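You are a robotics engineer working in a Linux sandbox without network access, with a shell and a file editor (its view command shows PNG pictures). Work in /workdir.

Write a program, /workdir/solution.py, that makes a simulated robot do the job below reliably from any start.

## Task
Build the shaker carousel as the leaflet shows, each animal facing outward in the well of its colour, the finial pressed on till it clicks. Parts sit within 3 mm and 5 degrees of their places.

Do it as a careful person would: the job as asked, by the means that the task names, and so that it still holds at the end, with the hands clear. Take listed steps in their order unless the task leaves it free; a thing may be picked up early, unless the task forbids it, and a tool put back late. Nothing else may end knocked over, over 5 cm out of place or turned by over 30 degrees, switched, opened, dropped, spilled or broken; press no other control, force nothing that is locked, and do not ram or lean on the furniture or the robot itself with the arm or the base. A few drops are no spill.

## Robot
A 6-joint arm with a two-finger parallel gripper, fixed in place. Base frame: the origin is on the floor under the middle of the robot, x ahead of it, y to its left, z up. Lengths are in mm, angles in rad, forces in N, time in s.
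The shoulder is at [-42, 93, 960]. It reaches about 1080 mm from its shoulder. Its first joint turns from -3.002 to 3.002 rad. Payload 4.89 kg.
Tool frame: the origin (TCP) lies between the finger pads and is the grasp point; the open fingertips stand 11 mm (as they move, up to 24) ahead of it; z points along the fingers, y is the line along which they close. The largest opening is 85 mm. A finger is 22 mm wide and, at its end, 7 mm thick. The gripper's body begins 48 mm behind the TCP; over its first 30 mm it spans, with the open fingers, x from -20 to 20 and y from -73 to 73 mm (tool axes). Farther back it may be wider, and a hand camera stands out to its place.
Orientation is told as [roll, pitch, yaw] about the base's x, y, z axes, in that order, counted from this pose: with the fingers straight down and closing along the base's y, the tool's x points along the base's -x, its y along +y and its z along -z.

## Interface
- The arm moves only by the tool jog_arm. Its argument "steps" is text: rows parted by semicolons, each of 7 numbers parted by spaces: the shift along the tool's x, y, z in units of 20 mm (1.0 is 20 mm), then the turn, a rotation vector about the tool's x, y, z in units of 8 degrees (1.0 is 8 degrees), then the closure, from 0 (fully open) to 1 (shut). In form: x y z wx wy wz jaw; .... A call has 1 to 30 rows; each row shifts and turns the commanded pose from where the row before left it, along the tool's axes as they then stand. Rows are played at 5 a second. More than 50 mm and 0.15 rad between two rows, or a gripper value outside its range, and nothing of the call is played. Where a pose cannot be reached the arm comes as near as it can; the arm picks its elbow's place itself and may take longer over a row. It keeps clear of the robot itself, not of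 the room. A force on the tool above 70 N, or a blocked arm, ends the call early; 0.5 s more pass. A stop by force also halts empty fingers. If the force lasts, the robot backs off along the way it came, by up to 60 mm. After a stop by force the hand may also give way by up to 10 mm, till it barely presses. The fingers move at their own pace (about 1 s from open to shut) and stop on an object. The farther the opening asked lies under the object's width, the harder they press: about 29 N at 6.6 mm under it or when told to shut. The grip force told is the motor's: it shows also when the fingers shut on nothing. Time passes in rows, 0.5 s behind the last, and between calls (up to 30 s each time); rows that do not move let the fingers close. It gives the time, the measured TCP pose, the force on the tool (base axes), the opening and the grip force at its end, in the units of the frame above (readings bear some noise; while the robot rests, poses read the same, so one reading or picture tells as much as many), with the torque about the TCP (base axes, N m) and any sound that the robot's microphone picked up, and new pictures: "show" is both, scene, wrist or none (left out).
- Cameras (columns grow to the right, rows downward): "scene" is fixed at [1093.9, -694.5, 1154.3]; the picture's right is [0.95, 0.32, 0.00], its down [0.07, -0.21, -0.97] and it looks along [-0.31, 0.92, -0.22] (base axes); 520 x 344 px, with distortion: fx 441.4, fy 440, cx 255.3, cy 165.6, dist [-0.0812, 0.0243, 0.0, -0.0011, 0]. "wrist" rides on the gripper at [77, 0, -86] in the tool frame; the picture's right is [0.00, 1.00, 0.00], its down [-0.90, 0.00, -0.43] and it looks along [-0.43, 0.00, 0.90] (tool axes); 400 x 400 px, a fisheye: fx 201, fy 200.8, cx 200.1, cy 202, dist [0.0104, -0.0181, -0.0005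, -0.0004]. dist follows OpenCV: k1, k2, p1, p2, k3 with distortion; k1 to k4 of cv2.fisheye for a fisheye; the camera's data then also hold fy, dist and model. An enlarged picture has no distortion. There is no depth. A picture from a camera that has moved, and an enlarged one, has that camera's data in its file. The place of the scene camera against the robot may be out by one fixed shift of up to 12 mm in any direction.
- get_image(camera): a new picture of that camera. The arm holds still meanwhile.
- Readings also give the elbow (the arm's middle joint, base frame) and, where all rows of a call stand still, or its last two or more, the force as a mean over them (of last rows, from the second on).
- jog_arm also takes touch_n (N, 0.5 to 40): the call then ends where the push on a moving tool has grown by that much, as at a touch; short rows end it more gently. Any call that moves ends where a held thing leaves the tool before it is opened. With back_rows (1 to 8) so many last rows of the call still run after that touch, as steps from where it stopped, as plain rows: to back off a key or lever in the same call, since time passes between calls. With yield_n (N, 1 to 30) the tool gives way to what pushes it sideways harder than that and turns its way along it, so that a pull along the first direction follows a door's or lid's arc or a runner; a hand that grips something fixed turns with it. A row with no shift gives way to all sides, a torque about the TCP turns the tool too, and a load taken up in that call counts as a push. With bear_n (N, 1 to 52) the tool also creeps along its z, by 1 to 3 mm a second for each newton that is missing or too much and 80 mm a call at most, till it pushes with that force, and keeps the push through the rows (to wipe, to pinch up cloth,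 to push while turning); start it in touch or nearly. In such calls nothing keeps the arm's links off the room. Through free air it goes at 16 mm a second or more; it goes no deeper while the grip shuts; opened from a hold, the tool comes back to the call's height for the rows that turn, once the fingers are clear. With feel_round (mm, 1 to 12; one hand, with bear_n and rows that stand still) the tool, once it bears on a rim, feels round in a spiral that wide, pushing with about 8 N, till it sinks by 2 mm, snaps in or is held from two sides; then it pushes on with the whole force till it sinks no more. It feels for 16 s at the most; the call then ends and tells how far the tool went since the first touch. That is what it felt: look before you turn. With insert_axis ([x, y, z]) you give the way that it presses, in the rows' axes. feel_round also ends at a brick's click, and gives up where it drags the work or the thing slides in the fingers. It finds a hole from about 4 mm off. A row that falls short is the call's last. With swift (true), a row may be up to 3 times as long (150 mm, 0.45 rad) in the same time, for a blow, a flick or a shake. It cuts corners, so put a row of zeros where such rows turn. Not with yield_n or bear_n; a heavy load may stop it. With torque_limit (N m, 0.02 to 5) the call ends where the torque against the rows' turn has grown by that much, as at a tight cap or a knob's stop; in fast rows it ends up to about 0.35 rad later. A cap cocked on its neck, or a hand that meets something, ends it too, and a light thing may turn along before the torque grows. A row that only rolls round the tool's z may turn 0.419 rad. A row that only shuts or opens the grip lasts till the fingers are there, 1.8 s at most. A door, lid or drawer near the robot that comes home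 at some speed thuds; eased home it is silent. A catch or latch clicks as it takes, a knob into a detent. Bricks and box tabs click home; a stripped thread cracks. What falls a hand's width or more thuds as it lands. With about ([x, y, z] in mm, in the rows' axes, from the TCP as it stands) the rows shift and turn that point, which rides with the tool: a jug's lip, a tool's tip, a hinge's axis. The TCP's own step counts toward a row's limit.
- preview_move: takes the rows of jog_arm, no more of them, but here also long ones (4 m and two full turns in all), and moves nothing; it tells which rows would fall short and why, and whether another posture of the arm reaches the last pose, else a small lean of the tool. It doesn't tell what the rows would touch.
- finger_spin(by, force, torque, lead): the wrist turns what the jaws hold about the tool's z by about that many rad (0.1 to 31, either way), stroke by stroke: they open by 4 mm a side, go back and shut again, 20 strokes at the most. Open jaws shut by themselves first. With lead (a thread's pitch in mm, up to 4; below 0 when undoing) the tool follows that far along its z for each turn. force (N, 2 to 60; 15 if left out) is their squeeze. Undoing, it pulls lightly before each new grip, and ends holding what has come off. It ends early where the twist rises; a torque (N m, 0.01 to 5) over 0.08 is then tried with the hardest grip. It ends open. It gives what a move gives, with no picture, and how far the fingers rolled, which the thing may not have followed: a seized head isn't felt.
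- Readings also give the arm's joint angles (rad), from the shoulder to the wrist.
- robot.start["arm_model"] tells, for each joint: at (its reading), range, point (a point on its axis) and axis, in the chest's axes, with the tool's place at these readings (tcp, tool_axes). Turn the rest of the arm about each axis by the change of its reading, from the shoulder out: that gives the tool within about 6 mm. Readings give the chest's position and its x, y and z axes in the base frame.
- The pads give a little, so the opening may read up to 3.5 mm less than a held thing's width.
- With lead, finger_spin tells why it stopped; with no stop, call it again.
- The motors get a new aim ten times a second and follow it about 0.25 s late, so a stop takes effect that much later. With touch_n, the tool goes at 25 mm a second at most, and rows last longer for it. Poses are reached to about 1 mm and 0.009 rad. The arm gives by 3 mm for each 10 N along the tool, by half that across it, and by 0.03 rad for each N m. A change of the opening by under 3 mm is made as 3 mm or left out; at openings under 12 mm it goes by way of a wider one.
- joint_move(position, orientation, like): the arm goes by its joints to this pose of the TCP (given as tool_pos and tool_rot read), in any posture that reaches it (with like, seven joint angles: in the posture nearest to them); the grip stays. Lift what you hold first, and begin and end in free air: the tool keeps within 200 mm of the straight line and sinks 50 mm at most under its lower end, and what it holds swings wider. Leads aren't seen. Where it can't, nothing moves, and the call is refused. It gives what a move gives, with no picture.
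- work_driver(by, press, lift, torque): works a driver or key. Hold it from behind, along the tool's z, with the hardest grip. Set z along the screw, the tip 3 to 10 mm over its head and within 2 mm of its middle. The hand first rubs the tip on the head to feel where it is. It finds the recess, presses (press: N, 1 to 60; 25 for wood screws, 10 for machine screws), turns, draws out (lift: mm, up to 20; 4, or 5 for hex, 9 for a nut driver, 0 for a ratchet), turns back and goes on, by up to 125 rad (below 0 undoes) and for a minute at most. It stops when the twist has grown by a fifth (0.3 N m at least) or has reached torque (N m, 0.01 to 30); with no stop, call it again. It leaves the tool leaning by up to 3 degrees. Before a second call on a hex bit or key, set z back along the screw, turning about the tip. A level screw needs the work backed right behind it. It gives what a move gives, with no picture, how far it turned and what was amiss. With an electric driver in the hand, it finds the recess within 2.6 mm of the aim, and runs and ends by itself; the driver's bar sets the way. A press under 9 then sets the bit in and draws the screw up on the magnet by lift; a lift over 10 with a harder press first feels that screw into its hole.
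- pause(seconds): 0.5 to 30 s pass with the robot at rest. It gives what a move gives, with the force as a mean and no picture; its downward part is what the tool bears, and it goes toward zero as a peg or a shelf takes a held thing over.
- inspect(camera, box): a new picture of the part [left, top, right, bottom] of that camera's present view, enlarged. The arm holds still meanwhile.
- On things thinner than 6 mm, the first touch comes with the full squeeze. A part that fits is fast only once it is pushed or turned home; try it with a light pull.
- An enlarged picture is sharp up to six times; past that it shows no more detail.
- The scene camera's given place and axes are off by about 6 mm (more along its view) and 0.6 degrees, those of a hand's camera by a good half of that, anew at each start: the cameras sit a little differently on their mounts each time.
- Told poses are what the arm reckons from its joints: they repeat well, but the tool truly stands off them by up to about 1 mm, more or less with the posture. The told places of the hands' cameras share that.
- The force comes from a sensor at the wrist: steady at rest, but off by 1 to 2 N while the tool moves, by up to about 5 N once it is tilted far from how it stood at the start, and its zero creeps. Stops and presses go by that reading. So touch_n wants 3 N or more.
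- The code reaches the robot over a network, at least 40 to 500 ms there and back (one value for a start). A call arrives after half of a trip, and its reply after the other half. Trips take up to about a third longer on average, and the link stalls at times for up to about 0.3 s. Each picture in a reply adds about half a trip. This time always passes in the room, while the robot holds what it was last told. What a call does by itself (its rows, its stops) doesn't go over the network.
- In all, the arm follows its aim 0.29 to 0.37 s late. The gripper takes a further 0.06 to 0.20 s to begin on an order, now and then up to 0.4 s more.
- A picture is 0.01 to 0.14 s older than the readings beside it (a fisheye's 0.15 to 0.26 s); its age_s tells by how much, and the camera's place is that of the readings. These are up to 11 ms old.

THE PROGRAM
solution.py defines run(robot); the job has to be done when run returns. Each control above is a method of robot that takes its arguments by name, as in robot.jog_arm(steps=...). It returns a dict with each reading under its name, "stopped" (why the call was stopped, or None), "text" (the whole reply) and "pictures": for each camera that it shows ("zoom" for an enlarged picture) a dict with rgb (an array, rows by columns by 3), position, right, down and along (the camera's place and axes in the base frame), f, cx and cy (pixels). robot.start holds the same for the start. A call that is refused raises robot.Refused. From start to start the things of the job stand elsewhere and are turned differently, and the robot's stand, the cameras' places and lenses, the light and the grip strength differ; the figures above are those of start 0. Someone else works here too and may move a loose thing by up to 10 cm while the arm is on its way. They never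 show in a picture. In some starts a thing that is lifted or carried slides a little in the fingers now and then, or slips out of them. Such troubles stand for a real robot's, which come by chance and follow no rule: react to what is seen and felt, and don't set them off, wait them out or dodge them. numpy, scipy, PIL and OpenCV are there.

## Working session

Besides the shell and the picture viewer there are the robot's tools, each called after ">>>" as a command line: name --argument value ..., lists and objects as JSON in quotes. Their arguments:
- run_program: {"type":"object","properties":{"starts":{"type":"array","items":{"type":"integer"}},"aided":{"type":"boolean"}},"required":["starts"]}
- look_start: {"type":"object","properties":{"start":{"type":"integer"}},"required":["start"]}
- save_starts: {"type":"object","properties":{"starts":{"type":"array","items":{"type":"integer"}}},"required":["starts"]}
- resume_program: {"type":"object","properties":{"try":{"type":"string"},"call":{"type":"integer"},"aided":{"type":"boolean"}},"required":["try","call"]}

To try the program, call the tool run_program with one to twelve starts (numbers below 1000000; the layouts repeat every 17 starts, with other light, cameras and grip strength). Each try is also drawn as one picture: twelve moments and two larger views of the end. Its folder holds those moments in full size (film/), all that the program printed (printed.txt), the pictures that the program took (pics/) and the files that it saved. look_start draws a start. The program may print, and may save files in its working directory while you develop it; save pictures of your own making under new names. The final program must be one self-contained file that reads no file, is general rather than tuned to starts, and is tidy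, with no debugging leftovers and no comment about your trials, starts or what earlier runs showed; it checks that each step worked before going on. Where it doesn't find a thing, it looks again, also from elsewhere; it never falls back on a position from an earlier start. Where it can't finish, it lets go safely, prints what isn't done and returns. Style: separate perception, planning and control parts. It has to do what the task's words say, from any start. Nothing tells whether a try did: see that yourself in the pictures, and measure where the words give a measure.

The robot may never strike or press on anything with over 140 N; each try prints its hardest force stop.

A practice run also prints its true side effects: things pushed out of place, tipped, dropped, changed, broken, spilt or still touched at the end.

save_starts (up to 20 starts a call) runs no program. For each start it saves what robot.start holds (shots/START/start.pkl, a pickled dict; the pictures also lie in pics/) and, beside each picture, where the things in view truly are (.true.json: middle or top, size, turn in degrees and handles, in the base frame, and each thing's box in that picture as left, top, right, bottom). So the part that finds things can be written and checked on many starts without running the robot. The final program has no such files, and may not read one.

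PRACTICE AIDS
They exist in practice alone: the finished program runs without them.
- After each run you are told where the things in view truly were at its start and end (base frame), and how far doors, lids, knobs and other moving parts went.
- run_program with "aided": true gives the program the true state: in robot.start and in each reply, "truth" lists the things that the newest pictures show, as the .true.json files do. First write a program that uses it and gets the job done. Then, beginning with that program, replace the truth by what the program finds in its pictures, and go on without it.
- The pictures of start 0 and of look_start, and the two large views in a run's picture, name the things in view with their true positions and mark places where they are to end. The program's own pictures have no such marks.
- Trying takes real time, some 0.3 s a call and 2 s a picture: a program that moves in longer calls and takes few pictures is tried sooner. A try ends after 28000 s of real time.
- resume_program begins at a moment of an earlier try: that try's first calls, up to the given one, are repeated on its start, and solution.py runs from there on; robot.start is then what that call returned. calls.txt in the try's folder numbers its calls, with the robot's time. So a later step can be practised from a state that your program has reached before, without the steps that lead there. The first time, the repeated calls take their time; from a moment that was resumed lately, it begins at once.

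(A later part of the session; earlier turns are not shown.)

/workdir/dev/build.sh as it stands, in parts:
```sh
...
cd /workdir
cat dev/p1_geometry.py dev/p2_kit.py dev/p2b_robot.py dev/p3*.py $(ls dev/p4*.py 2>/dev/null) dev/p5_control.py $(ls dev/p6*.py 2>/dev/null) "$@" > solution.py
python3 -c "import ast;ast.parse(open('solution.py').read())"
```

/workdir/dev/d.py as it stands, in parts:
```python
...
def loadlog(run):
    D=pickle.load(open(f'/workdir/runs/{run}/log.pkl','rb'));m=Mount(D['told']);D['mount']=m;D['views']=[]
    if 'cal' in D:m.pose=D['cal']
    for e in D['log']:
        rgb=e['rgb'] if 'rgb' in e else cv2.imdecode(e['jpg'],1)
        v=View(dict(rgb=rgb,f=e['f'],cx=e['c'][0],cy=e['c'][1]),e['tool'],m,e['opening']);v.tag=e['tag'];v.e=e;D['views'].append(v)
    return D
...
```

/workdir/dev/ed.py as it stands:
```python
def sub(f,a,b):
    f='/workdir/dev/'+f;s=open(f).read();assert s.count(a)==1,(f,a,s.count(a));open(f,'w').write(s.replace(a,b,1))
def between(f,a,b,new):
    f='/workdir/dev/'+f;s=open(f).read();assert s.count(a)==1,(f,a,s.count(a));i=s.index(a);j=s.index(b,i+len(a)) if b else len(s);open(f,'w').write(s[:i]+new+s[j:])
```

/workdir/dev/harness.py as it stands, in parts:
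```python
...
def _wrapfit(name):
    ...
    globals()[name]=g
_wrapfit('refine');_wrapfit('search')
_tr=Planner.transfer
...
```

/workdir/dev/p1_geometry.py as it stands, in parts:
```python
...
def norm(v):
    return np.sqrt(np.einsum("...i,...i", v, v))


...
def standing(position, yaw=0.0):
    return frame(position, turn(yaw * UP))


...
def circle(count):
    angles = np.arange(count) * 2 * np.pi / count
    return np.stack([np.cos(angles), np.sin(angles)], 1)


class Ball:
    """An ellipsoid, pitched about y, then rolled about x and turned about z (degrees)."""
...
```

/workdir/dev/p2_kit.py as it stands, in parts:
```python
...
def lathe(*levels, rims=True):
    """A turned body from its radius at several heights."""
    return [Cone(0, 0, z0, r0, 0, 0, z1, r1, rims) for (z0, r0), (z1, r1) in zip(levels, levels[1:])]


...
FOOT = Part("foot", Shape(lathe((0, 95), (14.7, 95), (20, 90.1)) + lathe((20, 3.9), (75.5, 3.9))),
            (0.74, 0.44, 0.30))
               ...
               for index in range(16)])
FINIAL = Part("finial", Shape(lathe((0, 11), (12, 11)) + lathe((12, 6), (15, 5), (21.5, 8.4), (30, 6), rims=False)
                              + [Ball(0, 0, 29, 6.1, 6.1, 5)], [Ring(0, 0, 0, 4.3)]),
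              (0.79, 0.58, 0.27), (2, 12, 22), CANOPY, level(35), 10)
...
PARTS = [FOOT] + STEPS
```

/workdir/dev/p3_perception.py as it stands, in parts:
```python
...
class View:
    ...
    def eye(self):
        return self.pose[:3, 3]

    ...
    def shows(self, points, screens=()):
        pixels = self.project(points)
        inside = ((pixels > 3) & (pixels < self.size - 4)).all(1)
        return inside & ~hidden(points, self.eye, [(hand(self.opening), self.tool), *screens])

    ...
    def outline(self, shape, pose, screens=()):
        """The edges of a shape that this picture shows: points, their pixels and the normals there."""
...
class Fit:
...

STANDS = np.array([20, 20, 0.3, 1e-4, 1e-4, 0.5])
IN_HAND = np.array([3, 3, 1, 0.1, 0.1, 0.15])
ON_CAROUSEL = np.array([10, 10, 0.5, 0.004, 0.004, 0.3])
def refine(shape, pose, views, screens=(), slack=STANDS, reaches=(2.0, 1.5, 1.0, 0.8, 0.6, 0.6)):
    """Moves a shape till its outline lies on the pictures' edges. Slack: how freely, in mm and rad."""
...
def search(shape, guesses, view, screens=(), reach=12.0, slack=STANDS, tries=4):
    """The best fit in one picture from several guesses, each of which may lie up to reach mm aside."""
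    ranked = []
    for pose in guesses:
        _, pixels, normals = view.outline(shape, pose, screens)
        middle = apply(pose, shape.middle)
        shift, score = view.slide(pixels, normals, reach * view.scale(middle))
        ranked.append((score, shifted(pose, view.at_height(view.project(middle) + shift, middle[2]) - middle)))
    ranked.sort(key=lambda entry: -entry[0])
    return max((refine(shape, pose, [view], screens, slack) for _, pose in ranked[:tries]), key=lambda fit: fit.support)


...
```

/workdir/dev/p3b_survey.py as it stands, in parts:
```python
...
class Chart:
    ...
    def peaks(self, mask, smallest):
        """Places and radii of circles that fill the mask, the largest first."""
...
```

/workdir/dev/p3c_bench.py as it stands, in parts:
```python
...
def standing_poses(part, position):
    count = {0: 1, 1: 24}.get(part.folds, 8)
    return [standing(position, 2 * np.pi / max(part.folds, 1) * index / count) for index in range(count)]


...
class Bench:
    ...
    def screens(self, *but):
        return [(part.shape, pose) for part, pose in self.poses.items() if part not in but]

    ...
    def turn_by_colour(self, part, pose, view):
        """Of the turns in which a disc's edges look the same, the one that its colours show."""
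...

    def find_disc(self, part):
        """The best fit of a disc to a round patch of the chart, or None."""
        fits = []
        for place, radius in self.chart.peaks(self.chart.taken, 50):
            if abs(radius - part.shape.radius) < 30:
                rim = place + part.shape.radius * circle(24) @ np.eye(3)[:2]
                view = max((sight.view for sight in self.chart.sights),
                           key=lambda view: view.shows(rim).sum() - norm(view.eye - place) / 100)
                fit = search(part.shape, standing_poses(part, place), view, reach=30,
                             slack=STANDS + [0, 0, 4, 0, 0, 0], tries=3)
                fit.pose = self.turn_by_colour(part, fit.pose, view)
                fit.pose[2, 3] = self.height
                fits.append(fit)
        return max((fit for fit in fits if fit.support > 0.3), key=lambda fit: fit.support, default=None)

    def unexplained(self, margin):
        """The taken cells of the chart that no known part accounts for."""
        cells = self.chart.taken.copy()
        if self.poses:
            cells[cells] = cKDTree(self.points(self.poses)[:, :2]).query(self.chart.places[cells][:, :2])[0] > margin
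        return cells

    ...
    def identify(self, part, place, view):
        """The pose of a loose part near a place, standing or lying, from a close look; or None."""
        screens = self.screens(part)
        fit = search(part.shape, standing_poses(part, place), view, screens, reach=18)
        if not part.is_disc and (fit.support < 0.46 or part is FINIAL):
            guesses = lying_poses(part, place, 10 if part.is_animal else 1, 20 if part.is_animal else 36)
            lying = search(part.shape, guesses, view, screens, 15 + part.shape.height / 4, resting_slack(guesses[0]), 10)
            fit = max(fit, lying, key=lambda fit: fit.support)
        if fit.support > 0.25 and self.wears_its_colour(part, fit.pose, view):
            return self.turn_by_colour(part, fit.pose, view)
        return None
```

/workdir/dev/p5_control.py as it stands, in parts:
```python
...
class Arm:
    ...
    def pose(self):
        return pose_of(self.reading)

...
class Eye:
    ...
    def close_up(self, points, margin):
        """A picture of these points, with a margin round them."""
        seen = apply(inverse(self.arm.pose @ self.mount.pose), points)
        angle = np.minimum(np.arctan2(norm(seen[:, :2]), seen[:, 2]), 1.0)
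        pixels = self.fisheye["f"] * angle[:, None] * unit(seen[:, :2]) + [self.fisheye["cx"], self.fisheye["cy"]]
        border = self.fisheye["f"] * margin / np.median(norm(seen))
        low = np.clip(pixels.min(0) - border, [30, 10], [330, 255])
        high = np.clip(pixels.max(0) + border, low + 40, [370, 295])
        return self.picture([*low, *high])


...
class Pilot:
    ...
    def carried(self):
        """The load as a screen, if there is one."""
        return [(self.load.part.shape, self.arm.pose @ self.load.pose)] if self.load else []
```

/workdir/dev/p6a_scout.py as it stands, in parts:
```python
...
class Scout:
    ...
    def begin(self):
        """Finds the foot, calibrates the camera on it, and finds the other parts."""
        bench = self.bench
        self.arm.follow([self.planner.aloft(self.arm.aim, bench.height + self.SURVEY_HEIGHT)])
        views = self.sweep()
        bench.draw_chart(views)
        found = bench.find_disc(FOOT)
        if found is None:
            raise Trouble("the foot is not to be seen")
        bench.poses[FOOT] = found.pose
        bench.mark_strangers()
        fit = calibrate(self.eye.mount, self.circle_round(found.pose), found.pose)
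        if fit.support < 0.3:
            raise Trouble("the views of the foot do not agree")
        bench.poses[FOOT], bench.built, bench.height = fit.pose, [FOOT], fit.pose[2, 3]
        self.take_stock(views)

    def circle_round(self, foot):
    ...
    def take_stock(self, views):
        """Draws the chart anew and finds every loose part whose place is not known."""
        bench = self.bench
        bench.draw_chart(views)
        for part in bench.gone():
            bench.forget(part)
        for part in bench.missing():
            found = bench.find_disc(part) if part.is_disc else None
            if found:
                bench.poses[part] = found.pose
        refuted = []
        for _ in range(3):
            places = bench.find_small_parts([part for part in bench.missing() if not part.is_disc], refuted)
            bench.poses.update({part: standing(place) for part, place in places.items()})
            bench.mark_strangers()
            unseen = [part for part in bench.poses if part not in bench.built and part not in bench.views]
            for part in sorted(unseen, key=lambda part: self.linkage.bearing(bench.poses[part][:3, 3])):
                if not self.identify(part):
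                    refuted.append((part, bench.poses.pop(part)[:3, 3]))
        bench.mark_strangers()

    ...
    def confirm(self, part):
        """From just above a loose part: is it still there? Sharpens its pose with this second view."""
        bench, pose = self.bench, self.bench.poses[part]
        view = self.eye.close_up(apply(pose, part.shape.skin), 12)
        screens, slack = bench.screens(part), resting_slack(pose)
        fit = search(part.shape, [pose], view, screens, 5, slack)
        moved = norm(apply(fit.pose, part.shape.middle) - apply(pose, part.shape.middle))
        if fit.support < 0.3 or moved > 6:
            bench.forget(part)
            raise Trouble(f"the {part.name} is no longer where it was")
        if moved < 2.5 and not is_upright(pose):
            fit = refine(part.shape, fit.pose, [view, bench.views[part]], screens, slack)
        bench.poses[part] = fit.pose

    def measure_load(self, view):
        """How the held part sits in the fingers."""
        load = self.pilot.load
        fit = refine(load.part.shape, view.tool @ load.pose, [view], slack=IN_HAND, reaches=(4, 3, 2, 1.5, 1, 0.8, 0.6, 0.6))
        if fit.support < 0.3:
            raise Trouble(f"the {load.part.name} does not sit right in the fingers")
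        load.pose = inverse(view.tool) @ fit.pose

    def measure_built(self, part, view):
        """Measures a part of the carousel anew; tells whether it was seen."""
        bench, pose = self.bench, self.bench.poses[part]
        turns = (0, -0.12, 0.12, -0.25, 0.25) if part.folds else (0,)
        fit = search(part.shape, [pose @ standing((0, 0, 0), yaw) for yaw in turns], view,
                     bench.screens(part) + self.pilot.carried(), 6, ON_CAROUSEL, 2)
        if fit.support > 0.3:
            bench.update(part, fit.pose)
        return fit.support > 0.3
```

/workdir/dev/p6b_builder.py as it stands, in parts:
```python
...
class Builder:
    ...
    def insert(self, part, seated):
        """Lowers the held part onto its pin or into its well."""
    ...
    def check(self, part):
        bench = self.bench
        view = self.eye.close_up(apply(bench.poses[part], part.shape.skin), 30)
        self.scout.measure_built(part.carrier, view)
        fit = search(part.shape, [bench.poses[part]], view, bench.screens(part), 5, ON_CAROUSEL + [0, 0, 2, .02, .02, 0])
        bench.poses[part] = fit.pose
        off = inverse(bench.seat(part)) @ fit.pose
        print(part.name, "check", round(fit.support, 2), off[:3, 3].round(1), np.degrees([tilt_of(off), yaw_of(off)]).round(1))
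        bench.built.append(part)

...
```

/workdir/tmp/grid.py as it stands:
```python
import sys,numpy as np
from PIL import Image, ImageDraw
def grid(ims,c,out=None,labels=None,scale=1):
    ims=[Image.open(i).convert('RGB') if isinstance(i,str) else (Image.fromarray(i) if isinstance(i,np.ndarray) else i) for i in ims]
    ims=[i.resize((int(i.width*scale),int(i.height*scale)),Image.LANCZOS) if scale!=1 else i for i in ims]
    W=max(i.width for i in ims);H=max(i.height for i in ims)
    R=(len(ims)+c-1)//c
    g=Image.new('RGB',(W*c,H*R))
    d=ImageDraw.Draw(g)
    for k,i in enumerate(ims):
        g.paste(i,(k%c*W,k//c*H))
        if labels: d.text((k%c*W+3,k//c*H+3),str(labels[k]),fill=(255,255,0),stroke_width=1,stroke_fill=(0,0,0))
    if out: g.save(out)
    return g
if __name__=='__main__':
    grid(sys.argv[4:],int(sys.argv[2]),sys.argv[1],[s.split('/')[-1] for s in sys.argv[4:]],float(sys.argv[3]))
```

```bash
cd /workdir; dev/lg 011 . 150 170
```

```text
[21 p9] find_disc foot sup 0.13 at [450.7 827.6 740.9] d [16.9 -3.1 0.9] rot [0. 0. 0.]
[21 p9] find_disc foot sup 0.71 at [564.3 637.6 730.1] d [-1.5 -1.1 -9.9] rot [-0. -0. 0.1]
[21 p9] find_disc foot sup 0.09 at [804.6 896.9 740.5] d [16.8 -3.8 0.5] rot [0. 0. 0.]
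[21 p9] find_disc foot sup 0.26 at [1007.1 487.1 739.8] d [ 3.4 0.4 -0.2] rot [ 0. -0. 0.]
[21 p9] find_disc foot sup 0.19 at [858.2 616. 738.7] d [16.4 5.3 -1.3] rot [ 0. -0. -0.]
[32 p14] calibrate sup 0.64 at [564. 636.3 741.1] d [0. 0. 0.] rot [-0. 0. -0.9]
[32 p14] calibrate sup 0.64 at [564. 636.3 741.1] d [0. 0. 0.] rot [-0. 0. -0.9]
[32 p14] calibrate sup 0.44 at [564. 636.7 734.2] d [-0.1 -0. -0.2] rot [ 0. -0. -0.1]
[32 p14] find_disc large tray sup 0.59 at [434.5 831.2 738.7] d [-0.5 -1. -2.4] rot [ 0. 0. 19.1]
[32 p14] find_disc large tray sup 0.04 at [596.6 635.7 741.3] d [31.6 -2.5 0.2] rot [ 0. 0. 25.9]
[32 p14] find_disc small tray sup 0.11 at [547.6 621.5 741.7] d [-17.4 -16.7 0.6] rot [ 0. -0. -0.8]
[32 p14] find_disc small tray sup 0.59 at [843. 612.2 740.1] d [-0. 0. -1.] rot [ 0. -0. 46.3]
[32 p14] find_disc small tray sup 0.15 at [994.3 482.9 741.2] d [-6.7 -7.3 0.1] rot [-0. -0. 35.6]
[32 p14] find_disc small tray sup 0.13 at [728.7 935.3 742.7] d [-24.3 13.1 1.6] rot [ 0. -0. 9.2]
[32 p14] find_disc small tray sup 0.18 at [679.7 991.5 740.3] d [ 6.7 31.3 -0.8] rot [ 0. 0. 31.1]
[32 p14] find_disc canopy sup 0.23 at [568.3 626.7 746.4] d [ 3.3 -11.5 5.3] rot [-0. -0. 8.2]
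[32 p14] find_disc canopy sup 0.52 at [848.2 612.9 724.4] d [ 5.2 0.7 -16.7] rot [-0. 0. 0.8]
[32 p14] find_disc canopy sup 0.47 at [1011.8 479.6 739.6] d [ 10.8 -10.5 -1.5] rot [0. 0. 2.5]
[32 p14] find_disc canopy sup 0.16 at [753.8 936.5 743. ] d [ 0.8 14.3 1.9] rot [-0. -0. 11.6]
[34 p15] identify teal bear sup 0.56 at [823. 117.1 741.2] d [-0. -1.1 0.1] rot [-0. -0. 74.6]
[36 p16] identify blue rabbit sup 0.53 at [835.2 205.9 741.1] d [ 0.2 -0.3 0. ] rot [ -0. 0. -147.9]
[38 p17] identify purple owl sup 0.54 at [746.1 184.8 740.9] d [ 1.1 -1.3 -0.2] rot [-0. 0. 10.3]
[40 p18] identify red dog sup 0.54 at [718.5 280.2 741.1] d [ 1.6 0. -0. ] rot [ 0. 0. -142.2]
[42 p19] identify orange fox sup 0.47 at [769.2 320.2 741.1] d [ 0.2 -2. 0. ] rot [-0. -0. 9.7]
[44 p20] identify green owl sup 0.50 at [821.2 365.4 741. ] d [ 0.2 -0.8 -0.1] rot [-0. -0. 22.1]
[46 p21] identify yellow hen sup 0.45 at [878.9 409.9 741.2] d [-0.1 -2.3 0.1] rot [ 0. -0. -2.2]
[46 p21] identify yellow hen sup 0.14 at [890.6 421.5 760.7] d [45.4 9.3 1.2] rot [ 36.4 -122.3 85.9]
[48 p22] identify brown bear sup 0.49 at [650.5 300.1 741.1] d [-0.5 -0. -0. ] rot [ 0. 0. 21.4]
[50 p23] identify pink pig sup 0.45 at [783.4 449.6 741.1] d [ 0.4 -2.6 0. ] rot [ 0. -0. -35.6]
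[50 p23] identify pink pig sup 0.18 at [773.3 456. 758.5] d [12.3 3.8 -1.3] rot [ 3.5 47.1 -100.2]
[52 p24] identify white hen sup 0.47 at [652.1 392.6 741.2] d [-2.9 -1.6 0.1] rot [ -0. 0. -147.8]
[54 p25] identify canopy sup 0.26 at [839.5 605.9 741.1] d [-8.7 -7. 0. ] rot [ 0. 0. 23.3]
[56 p26] identify small tray sup 0.45 at [843.3 611.7 741.1] d [ 0.3 -0.5 -0. ] rot [-0. 0. 44.6]
[58 p27] identify black cat sup 0.50 at [486.2 450.7 740.9] d [ 1.2 0.6 -0.2] rot [ 0. 0. -110.4]
[60 p28] identify large tray sup 0.63 at [435.6 830.8 741.1] d [ 1.2 -0.4 -0. ] rot [-0. -0. 19.3]
[62 p29] identify bearing sup 0.64 at [353.5 660.6 740.8] d [ 0.5 0.4 -0.3] rot [-0. -0. -0.3]
[64 p30] identify thin column sup 0.69 at [293.7 719.9 741.1] d [ 0.7 -0.3 -0. ] rot [ 0. 0. -0.1]
[66 p31] identify finial sup 0.26 at [240.6 788.8 741.1] d [1.6 0.7 0. ] rot [ 0. -0. -0.]
[66 p31] identify finial sup 0.42 at [230.8 776.7 754.2] d [ 8.2 -11.5 -0.4] rot [-50.4 -4.6 -11.4]
[68 p32] identify thick column sup 0.69 at [161.2 805.8 741.2] d [ 0.2 -2.3 0. ] rot [0. 0. 0.]
[68 p32] === add bearing
[68 p32] transfer bearing ('lean 0 dir 82 open 58', [0.0, 0.0, 24.9], [564.0, 636.0, 761.0])
[71 p33] confirm bearing sup 0.63 at [354.1 660.8 740.9] d [0.6 0.2 0.1] rot [0. 0. 0.3]
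[72 p33] jog_arm 7 touch_n=6 [354.6, 661.4, 765.2] F [0.0, -0.3, 1.1] w 58.3 
[75 p34] measure_load sup 0.60 at [354.3 660.4 770.4] d [ 0.6 -0. -0.4] rot [0.3 0.2 0. ]
[77 p35] measure_load sup 0.52 at [564.5 638. 834.1] d [ 0.2 0.4 -0.7] rot [ 0.1 2.3 -0. ]
[77 p35] measure_built foot sup 0.69 at [564. 636.4 741.4] d [0. 0.1 0.3] rot [-0. 0.1 0.2]
[78 p35] jog_arm 5 touch_n=5 [563.5, 638.2, 846.0] F [0.3, -0.1, -0.4] w 42.0 
[79 p35] jog_arm 9 touch_n=4 [563.5, 638.2, 838.3] F [0.6, -0.5, -0.9] w 42.0 
[80 p35] jog_arm 17 touch_n=4 [563.9, 637.9, 788.8] F [0.0, 0.3, -0.5] w 42.0 
[81 p35] jog_arm 7 touch_n=4 [563.7, 638.2, 786.2] F [-0.4, -0.1, 1.0] w 42.0 stopped in row 7: TOUCH (line)
[84 p36] measure_built foot sup 0.55 at [563.9 636.2 741.4] d [-0.1 -0.1 -0. ] rot [ 0.1 0. -0.8]
[84 p36] check bearing sup 0.62 at [564.2 637.2 759.9] d [-0.4 -0.3 -0.7] rot [ 0.7 0. -0.6]
[84 p36] PRINT bearing check 0.62 [ 0.2 1. -1.5] [ 0.7 -22.2]
[84 p36] === add large tray
[84 p36] transfer large tray ('lean 10 dir -165 open 48', [1.1, 0.3, 38.1], [564.0, 637.0, 770.0])
[87 p37] confirm large tray sup 0.63 at [435.7 830.6 741.1] d [ 0.1 -0.3 -0.1] rot [-0. -0. 0.]
[88 p37] jog_arm 9 touch_n=6 [436.0, 830.4, 779.5] F [0.3, -0.7, 0.7] w 48.1 
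[91 p38] measure_load sup 0.57 at [436.4 830.6 770.6] d [ 0.7 0.1 -0.3] rot [ 0.2 -0.7 -2. ]
[93 p39] measure_built foot sup 0.67 at [563.9 636. 741.2] d [-0.1 -0.2 -0.2] rot [-0. -0.1 -0.2]
[95 p40] measure_load sup 0.57 at [565.2 637.4 833.8] d [-0. 0.2 -0.3] rot [ 0.2 -0.4 0.1]
[96 p40] jog_arm 5 touch_n=5 [563.6, 636.5, 859.5] F [0.5, -0.6, -0.9] w 30.4 
[97 p40] jog_arm 9 touch_n=4 [563.6, 636.2, 853.3] F [0.6, -0.8, -1.1] w 30.4 stopped in row 9: TOUCH (line)
[98 p40] jog_arm 11 bear_n=8 feel_round=4 [563.3, 635.9, 809.3] F [0.6, -0.9, 1.3] w 30.4 went: [-0.4, 0.0, -43.8] | stopped in row 11: it sank and bears again, or is hel
[99 p40] jog_arm 2 touch_n=4 [563.2, 635.9, 809.3] F [0.4, -0.4, 1.2] w 30.4 stopped in row 2: TOUCH (line)
[102 p41] measure_built bearing sup 0.00 at [561.9 625.6 759.7] d [ -2.1 -11.4 0. ] rot [0. 0. 0.]
[102 p41] check large tray sup 0.61 at [564.3 636.2 770.7] d [-0.2 -0.4 0.5] rot [ 0.7 -1. -0.2]
[102 p41] PRINT large tray check 0.61 [ 0.5 -0.5 1. ] [ 1.8 -134.9]
[102 p41] === add white hen
[102 p41] transfer white hen ('lean 0 dir -180 open 50', [0.0, 0.0, 35.4], [485.0, 606.0, 778.0])
[105 p42] confirm white hen sup 0.49 at [652.1 392.6 741.3] d [-0. -0. 0.1] rot [-0. -0. 0.3]
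[106 p42] jog_arm 17 touch_n=6 [652.6, 392.2, 777.0] F [0.5, -0.6, 0.4] w 51.1 
[109 p43] measure_load sup 0.49 at [652.4 392.3 771.8] d [ 0.5 -0.6 0.6] rot [-0. 0.4 -0.2]
[111 p44] measure_load sup 0.44 at [484.8 605.7 802.1] d [ 0. -0.1 0.5] rot [-0. 0.4 -0.2]
[111 p44] measure_built large tray sup 0.53 at [564. 635.5 770.8] d [-0.2 -0.7 0.2] rot [-0.1 0.1 -0.6]
[112 p44] jog_arm 5 touch_n=5 [485.4, 606.6, 822.4] F [0.2, -0.3, -0.2] w 33.2 
[113 p44] jog_arm 7 touch_n=4 [485.4, 606.5, 816.1] F [-0.2, 0.1, 0.3] w 33.2 
[114 p44] jog_arm 1 touch_n=4 [485.2, 606.6, 816.3] F [-0.2, 0.2, 0.4] w 33.2 
[115 p44] jog_arm 7 touch_n=4 [485.7, 606.5, 811.9] F [-0.2, -0.1, 1.7] w 33.2 stopped in row 7: TOUCH (line)
[118 p45] measure_built large tray sup 0.57 at [564.2 636. 771. ] d [0.1 0.5 0.2] rot [-0.1 0.1 -0. ]
[118 p45] check white hen sup 0.46 at [484.9 606.1 778.3] d [-0.3 0.4 1.2] rot [-0.6 0.3 0.7]
[118 p45] PRINT white hen check 0.46 [-0.2 0.2 -0. ] [0.9 1. ]
[118 p45] === add blue rabbit
[118 p45] transfer blue rabbit ('lean 0 dir -180 open 48', [0.0, 0.0, 33.6], [649.0, 628.0, 777.0])
[121 p46] confirm blue rabbit sup 0.45 at [835.1 205.6 741.2] d [-0.1 -0.2 0.1] rot [-0. 0. -0.2]
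[122 p46] jog_arm 18 touch_n=6 [835.6, 206.0, 774.5] F [0.7, -1.4, 0.5] w 49.6 
[125 p47] measure_load sup 0.44 at [835.5 205.6 772.2] d [0.2 0.2 1.1] rot [-0.2 1.3 -0.2]
[127 p48] measure_load sup 0.43 at [648.8 628.6 800.1] d [0.1 0. 0.3] rot [-0. 0.1 -0.4]
[127 p48] measure_built large tray sup 0.54 at [564.2 636.1 771.3] d [0. 0.2 0.3] rot [ 0. -0. 0.5]
[128 p48] jog_arm 5 touch_n=5 [647.5, 629.6, 817.9] F [0.2, -0.4, -0.1] w 30.0 
[129 p48] jog_arm 7 touch_n=4 [647.8, 629.7, 812.3] F [0.2, -0.7, 0.7] w 30.0 
[130 p48] jog_arm 1 touch_n=4 [647.8, 629.7, 812.4] F [-0.1, -0.6, 0.6] w 30.0 
[131 p48] jog_arm 7 touch_n=4 [647.8, 629.4, 810.7] F [0.3, 0.0, 1.8] w 30.0 stopped in row 6: TOUCH (line)
[134 p49] measure_built large tray sup 0.59 at [563.7 636.2 771.5] d [-0.4 0.1 0.2] rot [-0.1 0.2 -0.2]
[134 p49] check blue rabbit sup 0.46 at [650.2 629.2 779.4] d [ 1.2 -0.1 0.7] rot [ 0.5 -1. 1.5]
[134 p49] PRINT blue rabbit check 0.46 [1.7 0.2 1.6] [1.1 1.5]
[134 p49] === add green owl
[134 p49] transfer green owl ('lean 0 dir 0 open 52', [0.0, 0.0, 39.2], [552.0, 720.0, 777.0])
[137 p50] confirm green owl sup 0.52 at [821.6 365.3 740.9] d [ 0.4 -0.1 -0.1] rot [0. 0. 1.]
[138 p50] jog_arm 16 touch_n=6 [822.1, 365.6, 779.0] F [0.0, -0.3, 0.9] w 52.4 
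[141 p51] measure_load sup 0.57 at [821.9 365.5 771.4] d [0.3 0. 0.2] rot [ 0. -0.4 -0.1]
[143 p52] measure_load sup 0.55 at [551.3 719.9 800.2] d [ 0.1 -0.1 0.4] rot [-0.2 0. -0.5]
[143 p52] measure_built large tray sup 0.56 at [563. 636.1 770.9] d [-0.8 -0.2 -0.6] rot [ 0.1 -0. -0.9]
[144 p52] jog_arm 5 touch_n=5 [551.6, 721.2, 822.8] F [0.2, -0.3, 0.2] w 35.5 
[145 p52] jog_arm 7 touch_n=4 [551.6, 721.4, 816.6] F [-0.3, -0.2, -0.4] w 35.5 
[146 p52] jog_arm 1 touch_n=4 [551.6, 721.4, 816.7] F [-0.4, -0.2, -0.2] w 35.5 
[147 p52] jog_arm 7 touch_n=4 [551.8, 721.4, 814.1] F [-0.2, -0.6, 0.5] w 35.5 stopped in row 7: TOUCH (line)
[150 p53] measure_built large tray sup 0.63 at [564.3 636.3 771.1] d [1.3 0.3 0.2] rot [-0.1 0. 0.7]
[150 p53] check green owl sup 0.49 at [552.4 720.5 776.5] d [0.3 0.2 0.1] rot [-0.3 -0.5 0.2]
[150 p53] PRINT green owl check 0.49 [-0.1 0.4 -0.2] [ 0.7 -0.3]
[150 p53] === add pink pig
[150 p53] transfer pink pig ('lean 0 dir -180 open 43', [0.0, 0.0, 40.0], [538.0, 556.0, 778.0])
[153 p54] confirm pink pig sup 0.38 at [783.5 449.7 741.2] d [0.1 0.1 0.1] rot [ 0. -0. 0.6]
[154 p54] jog_arm 11 touch_n=6 [783.3, 449.7, 781.4] F [-0.6, -0.7, 0.7] w 43.1 
[157 p55] measure_load sup 0.37 at [780.2 451.9 769.3] d [-3.2 2.3 -1.9] rot [-0.1 4.7 0.3]
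[159 p56] measure_load sup 0.46 at [537.4 552.3 803.8] d [-0.9 -2.7 2.6] rot [ 0. -2.6 -0.2]
[159 p56] measure_built large tray sup 0.51 at [564.7 635.6 771. ] d [ 0.4 -0.7 -0.1] rot [-0.1 0.1 -0.3]
[160 p56] jog_arm 6 touch_n=5 [538.1, 555.7, 827.3] F [0.0, -0.5, 0.0] w 25.3 
[161 p56] jog_arm 7 touch_n=4 [538.2, 555.7, 821.2] F [0.0, -0.4, 0.1] w 25.3 
[162 p56] jog_arm 1 touch_n=4 [538.1, 555.7, 821.2] F [-0.2, -0.3, -0.3] w 25.3 
[163 p56] jog_arm 7 touch_n=4 [538.8, 555.0, 817.9] F [-0.1, 0.3, 1.6] w 25.3 stopped in row 7: TOUCH (line)
[166 p57] measure_built large tray sup 0.52 at [564.1 635.7 771. ] d [-0.6 0.1 0. ] rot [-0.1 0.1 0.6]
[166 p57] check pink pig sup 0.46 at [538.5 554.6 777.8] d [-0.1 0.6 -0.1] rot [-0.2 1.7 0.3]
[166 p57] PRINT pink pig check 0.46 [ 0.1 0.1 -0.2] [ 1.7 -0.1]
[166 p57] === add brown bear
[166 p57] transfer brown bear ('lean 0 dir 0 open 50', [0.0, 0.0, 41.3], [622.0, 698.0, 777.0])
[169 p58] confirm brown bear sup 0.55 at [650.6 299.9 741.1] d [ 0.1 -0.3 -0.1] rot [ 0. -0. -0.1]
[170 p58] jog_arm 16 touch_n=6 [651.2, 299.5, 782.3] F [-0.2, -0.1, 1.1] w 49.6 
[173 p59] measure_load sup 0.54 at [650.7 299.5 771.6] d [ 0.6 -0.3 0.5] rot [ 0.2 -0.5 0.1]
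[175 p60] measure_load sup 0.51 at [622.1 695.8 800.9] d [-0.1 -0.2 0. ] rot [-0.1 0.2 -0.4]
[175 p60] measure_built large tray sup 0.57 at [564.6 634.8 770.2] d [ 0.4 -0.9 -0.8] rot [ 0. -0. 0.7]
[176 p60] jog_arm 5 touch_n=5 [622.3, 696.5, 827.1] F [-0.1, 0.3, -0.4] w 32.5 
[177 p60] jog_arm 7 touch_n=4 [622.0, 696.7, 821.3] F [0.3, 0.6, 2.6] w 32.5 
[178 p60] jog_arm 1 touch_n=4 [622.1, 696.8, 821.1] F [0.4, 1.1, 2.9] w 32.5 
[179 p60] jog_arm 7 touch_n=4 [622.5, 697.0, 817.1] F [0.7, 0.7, 2.0] w 32.5 stopped in row 7: TOUCH (line)
[182 p61] measure_built large tray sup 0.60 at [564. 636.5 771. ] d [-0.6 1.7 0.8] rot [-0.1 0.1 -1.3]
[182 p61] check brown bear sup 0.52 at [622. 696.4 777.3] d [-0.4 0.2 1.3] rot [ 0.4 -0.3 0.1]
[182 p61] PRINT brown bear check 0.52 [-1.7 -0.2 0.1] [0.3 1.2]
[182 p61] === add black cat
[182 p61] transfer black cat ('lean 0 dir -172 open 53', [0.0, 0.0, 37.1], [491.0, 680.0, 777.0])
[185 p62] confirm black cat sup 0.49 at [486.1 450.6 740.9] d [-0.1 -0.2 -0.1] rot [-0. 0. -0.2]
[186 p62] jog_arm 19 touch_n=6 [486.0, 449.2, 776.5] F [-0.1, 0.5, 0.8] w 53.2 
[189 p63] measure_load sup 0.42 at [486.4 450. 772.9] d [ 0.2 -0.3 1.7] rot [-0.4 0.8 0. ]
[191 p64] measure_load sup 0.43 at [490.6 678.2 799.5] d [-0.1 -0.1 0.1] rot [ 0.2 0.1 -0.2]
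[191 p64] measure_built large tray sup 0.60 at [564.1 636.2 770.7] d [ 0.1 -0.2 -0.3] rot [ 0.1 -0. 0.4]
[192 p64] jog_arm 5 touch_n=5 [489.7, 677.7, 818.5] F [-0.4, 0.4, -0.2] w 33.6 
[193 p64] jog_arm 7 touch_n=4 [489.7, 678.3, 813.0] F [-0.1, -0.1, 1.5] w 33.6 
[194 p64] jog_arm 1 touch_n=4 [489.7, 678.2, 813.0] F [0.0, 0.0, 1.6] w 33.6 
[195 p64] jog_arm 7 touch_n=4 [490.0, 678.5, 811.0] F [0.3, 0.2, 1.1] w 33.6 stopped in row 7: TOUCH (line)
[198 p65] measure_built large tray sup 0.62 at [564.4 636.3 771.4] d [0.3 0.1 0.7] rot [-0.2 0.1 0.4]
```

View /workdir/runs/011_start0/film.png

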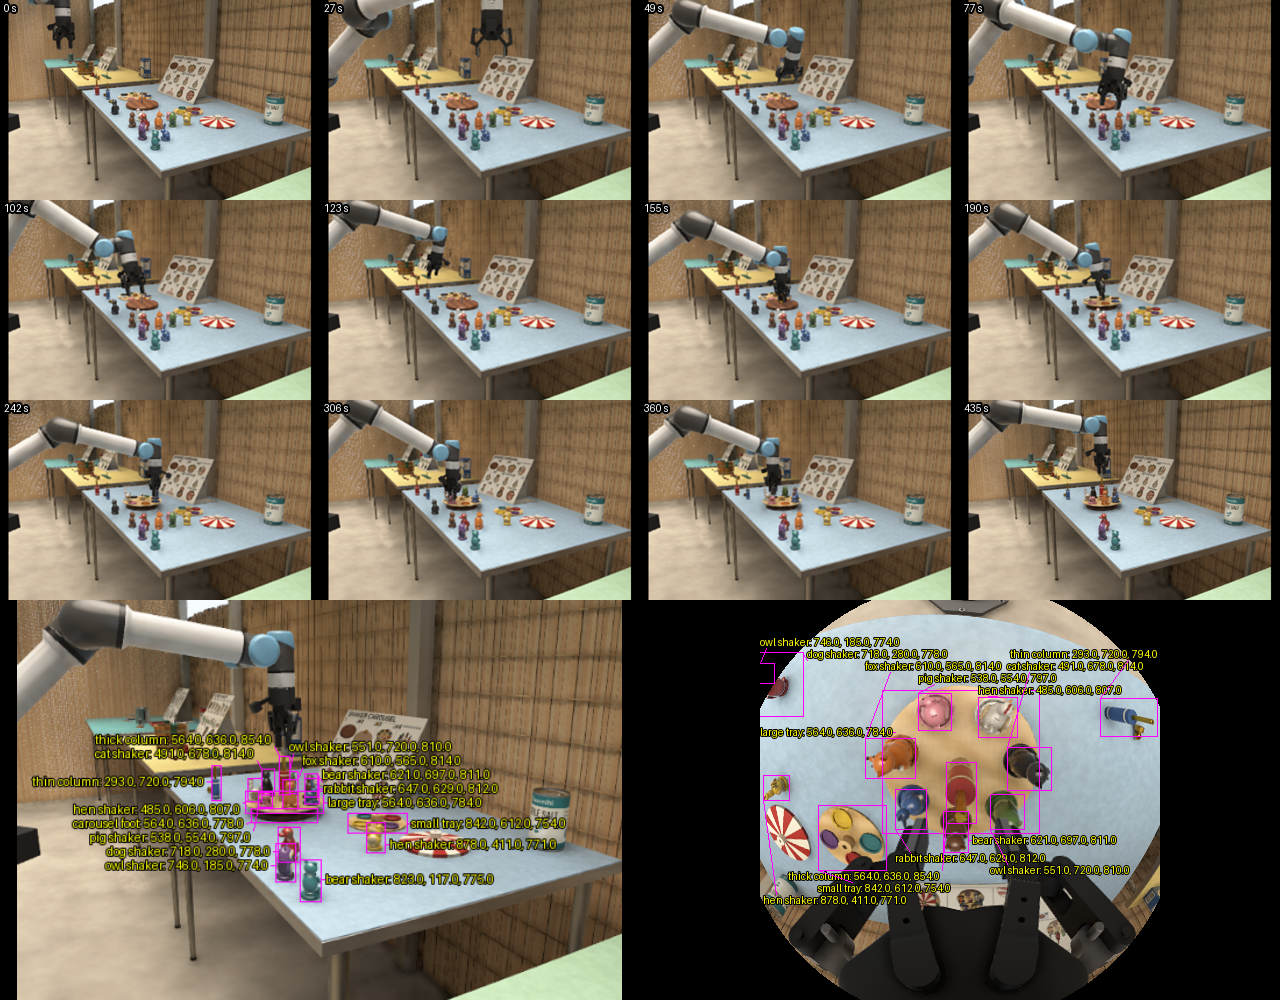

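```bash
cd /workdir; cat >> dev/d.py <<'E'
PN={p.name:p for p in PARTS}
def load(run):
    return loadlog(os.path.basename(sorted(glob.glob(f'/workdir/runs/{run}*'))[0]))
def things(v,when='after'):
    s=v.e.get(when) or v.e['before'];out={PN[k]:q for k,q in s['poses'].items()}
    if s['load']:out[PN[s['load'][0]]]=v.tool@s['load'][1]
    return out
def show(D,idx,sc=1.25,c=4,when='after',out='/workdir/tmp/a.png',marks=True):
    ims=[]
    for i in idx:
        v=D['views'][i];T=things(v,when);L=[(p.shape,q) for p,q in T.items()]
        im=cv2.resize(v.rgb,None,fx=sc,fy=sc,interpolation=cv2.INTER_CUBIC)
        for p,q in T.items() if marks else ():
            for u in (v.outline(p.shape,q,[(a.shape,b) for a,b in T.items() if a is not p])[1]+.5)*sc-.5: cv2.circle(im,tuple(int(round(c*16)) for c in u),9,(255,255,0) if p.colour[0]<1.0 else (0,0,255),-1,cv2.LINE_AA,4)
        ims.append(im)
    grid(ims,c,out,[f"{i} {D['views'][i].tag}" for i in idx])
E
cat > dev/sh <<'E'
#!/usr/bin/env python3
import sys;sys.path.insert(0,'/workdir/dev')
from d import *
a=sys.argv;idx=[int(x) for x in a[2].split(',')]
show(load(a[1]),idx,sc=float(a[3]) if len(a)>3 else 1.2,c=min(len(idx),int(a[4]) if len(a)>4 else 4),marks=not(len(a)>5))
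E
chmod +x dev/sh; dev/sh 011 31,54,55,56,38,40,47,64 1.1
```

```text
(no output)
```

View /workdir/tmp/a.png

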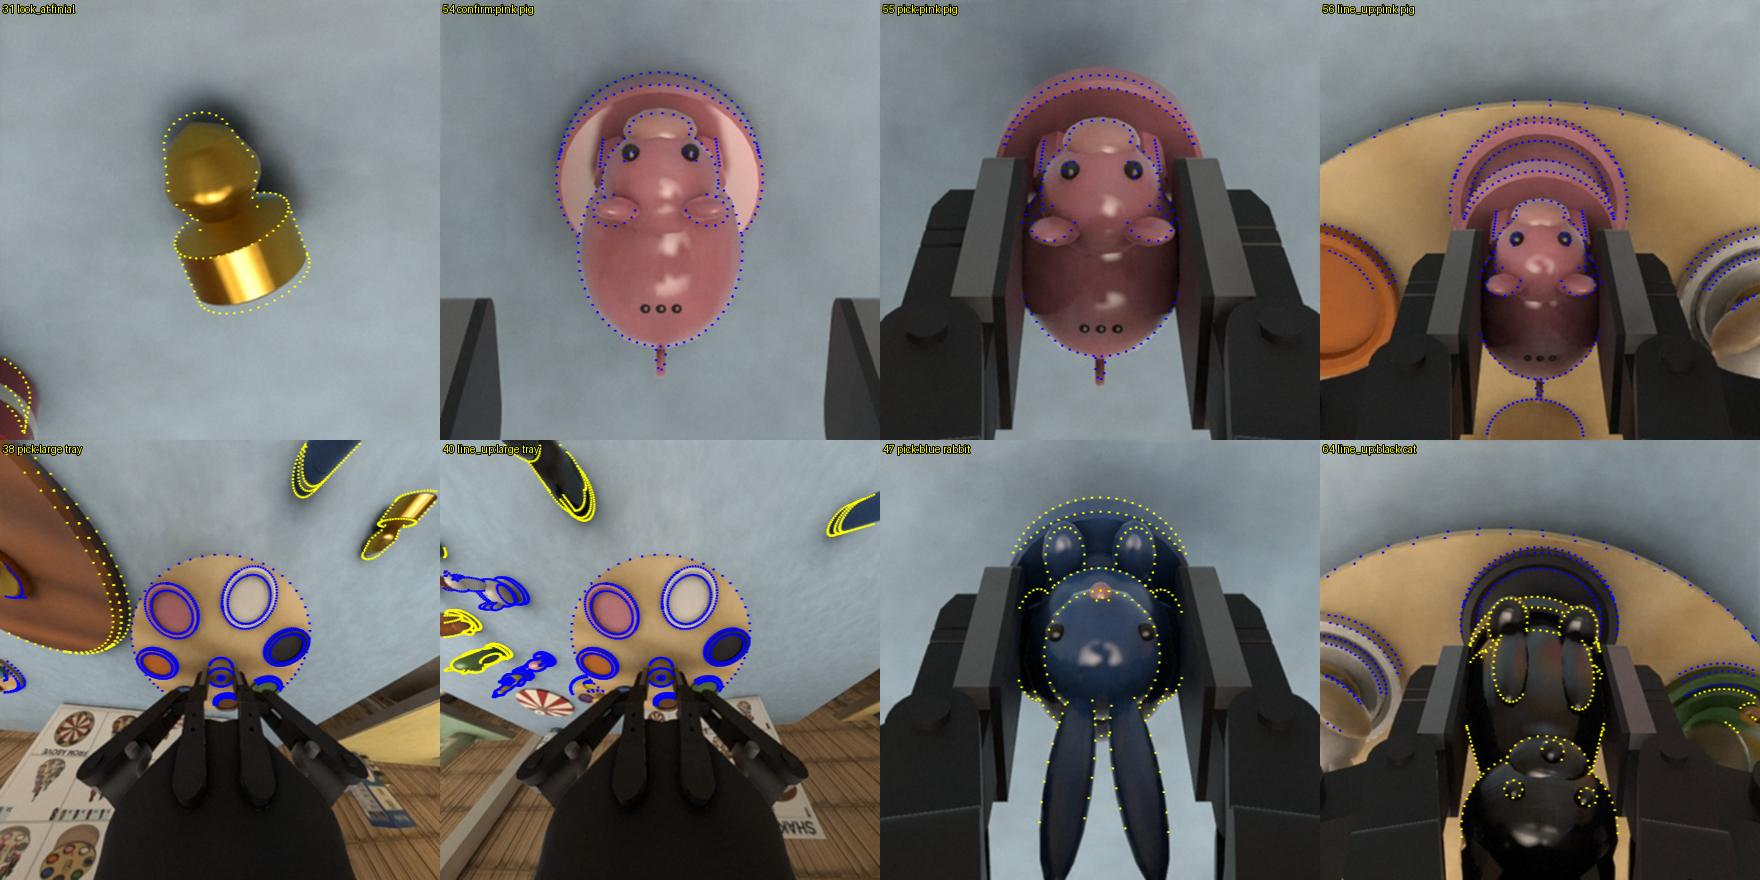

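```bash
cd /workdir/dev; python3 - <<'E'
from ed import *
between('p3c_bench.py','    def find_disc','    def unexplained','''    def find_disc(self, part, slack=STANDS):
        """The pose of a disc that best fits a round patch of the chart, or None."""
        fits = []
        for place, radius in self.chart.peaks(self.unexplained(6), 50):
            if abs(radius - part.shape.radius) < 30:
                rim = place + part.shape.radius * circle(24) @ np.eye(3)[:2]
                view = max((sight.view for sight in self.chart.sights),
                           key=lambda view: view.shows(rim).sum() - norm(view.eye - place) / 100)
                fit = search(part.shape, standing_poses(part, place), view, reach=30, slack=slack, tries=3)
                if fit.support > 0.3:
                    fit.pose[2, 3] = self.height
                    fits.append(Fit(self.turn_by_colour(part, fit.pose, view), fit.support))
        return best_of(fits).pose if fits else None

''')
sub('p3c_bench.py','fit = max(fit, lying, key=lambda fit: fit.support)','fit = best_of([fit, lying])')
sub('p3c_bench.py','fit.support > 0.25 and self.wears','fit.support > 0.32 and self.wears')
sub('p3c_bench.py','fit.support < 0.46 or','fit.support < 0.42 or')
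sub('p3_perception.py','STANDS = np','''def best_of(fits):
    return max(fits, key=lambda fit: fit.support)


STANDS = np''')
sub('p3_perception.py',"return max((refine(shape, pose, [view], screens, slack) for _, pose in ranked[:tries]), key=lambda fit: fit.support)",'''return best_of(refine(shape, pose, [view], screens, slack) for _, pose in ranked[:tries])


def track(shape, pose, view, screens, slack, reach=5.0, turns=()):
    """The fit of a thing that is most likely as it was, but may have shifted or turned about its axis."""
    near = refine(shape, pose, [view], screens, slack, (1.0, 1.0, 0.8, 0.6, 0.6))
    loose = refine(shape, pose, [view], screens, slack, (4, 3, 2, 1.5, 1, 0.8, 0.6, 0.6))
    far = search(shape, [pose @ standing((0, 0, 0), yaw) for yaw in (0, *turns)], view, screens, reach, slack, 2)
    other = best_of([loose, far])
    return other if other.support > near.support + 0.02 else near''')
sub('p6a_scout.py','''        found = bench.find_disc(FOOT)
        if found is None:''','''        foot = bench.find_disc(FOOT, STANDS + [0, 0, 4, 0, 0, 0])
        if foot is None:''')
sub('p6a_scout.py','bench.poses[FOOT] = found.pose','bench.poses[FOOT] = foot')
sub('p6a_scout.py','self.circle_round(found.pose), found.pose)','self.circle_round(foot), foot)')
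sub('p6a_scout.py','''            found = bench.find_disc(part) if part.is_disc else None
            if found:
                bench.poses[part] = found.pose''','''            pose = bench.find_disc(part) if part.is_disc else None
            if pose is not None:
                bench.poses[part] = pose''')
sub('p6a_scout.py','fit = search(part.shape, [pose], view, screens, 5, slack)','fit = track(part.shape, pose, view, screens, slack)')
sub('p6a_scout.py','fit = refine(load.part.shape, view.tool @ load.pose, [view], slack=IN_HAND, reaches=(4, 3, 2, 1.5, 1, 0.8, 0.6, 0.6))','fit = track(load.part.shape, view.tool @ load.pose, view, (), IN_HAND)')
between('p6a_scout.py','        turns = (0, -0.12','        if fit.support > 0.3:','''        fit = track(part.shape, pose, view, bench.screens(part) + self.pilot.carried(), ON_CAROUSEL,
                    turns=(-0.12, 0.12, -0.25, 0.25) if part.folds else ())
''')
sub('p6b_builder.py','search(part.shape, [bench.poses[part]], view, bench.screens(part), 5, ON_CAROUSEL + [0, 0, 2, .02, .02, 0])','track(part.shape, bench.poses[part], view, bench.screens(part), ON_CAROUSEL + [0, 0, 2, .02, .02, 0])')
sub('p5_control.py','''[30, 10], [330, 255])''','''[95, 55], [265, 230])''')
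sub('p5_control.py','''low + 40, [370, 295])''','''low + 40, [305, 270])''')
sub('harness.py',"_wrapfit('refine');","_wrapfit('track');_wrapfit('refine');")
sub('lg',r"\(search\|refine\)",r"\(search\|refine\|track\)")
sub('p2_kit.py','''lathe((0, 11), (12, 11)) + lathe((12, 6), (15, 5), (21.5, 8.4), (30, 6), rims=False)
                              + [Ball(0, 0, 29, 6.1, 6.1, 5)]''','''lathe((0, 11), (10, 11)) + lathe((10, 6), (15, 6), rims=False)
                              + [Ball(0, 0, 21, 8.4, 8.4, 10)]''')
E
cd ..; dev/build.sh dev/harness.py
```

```text
(no output)
```

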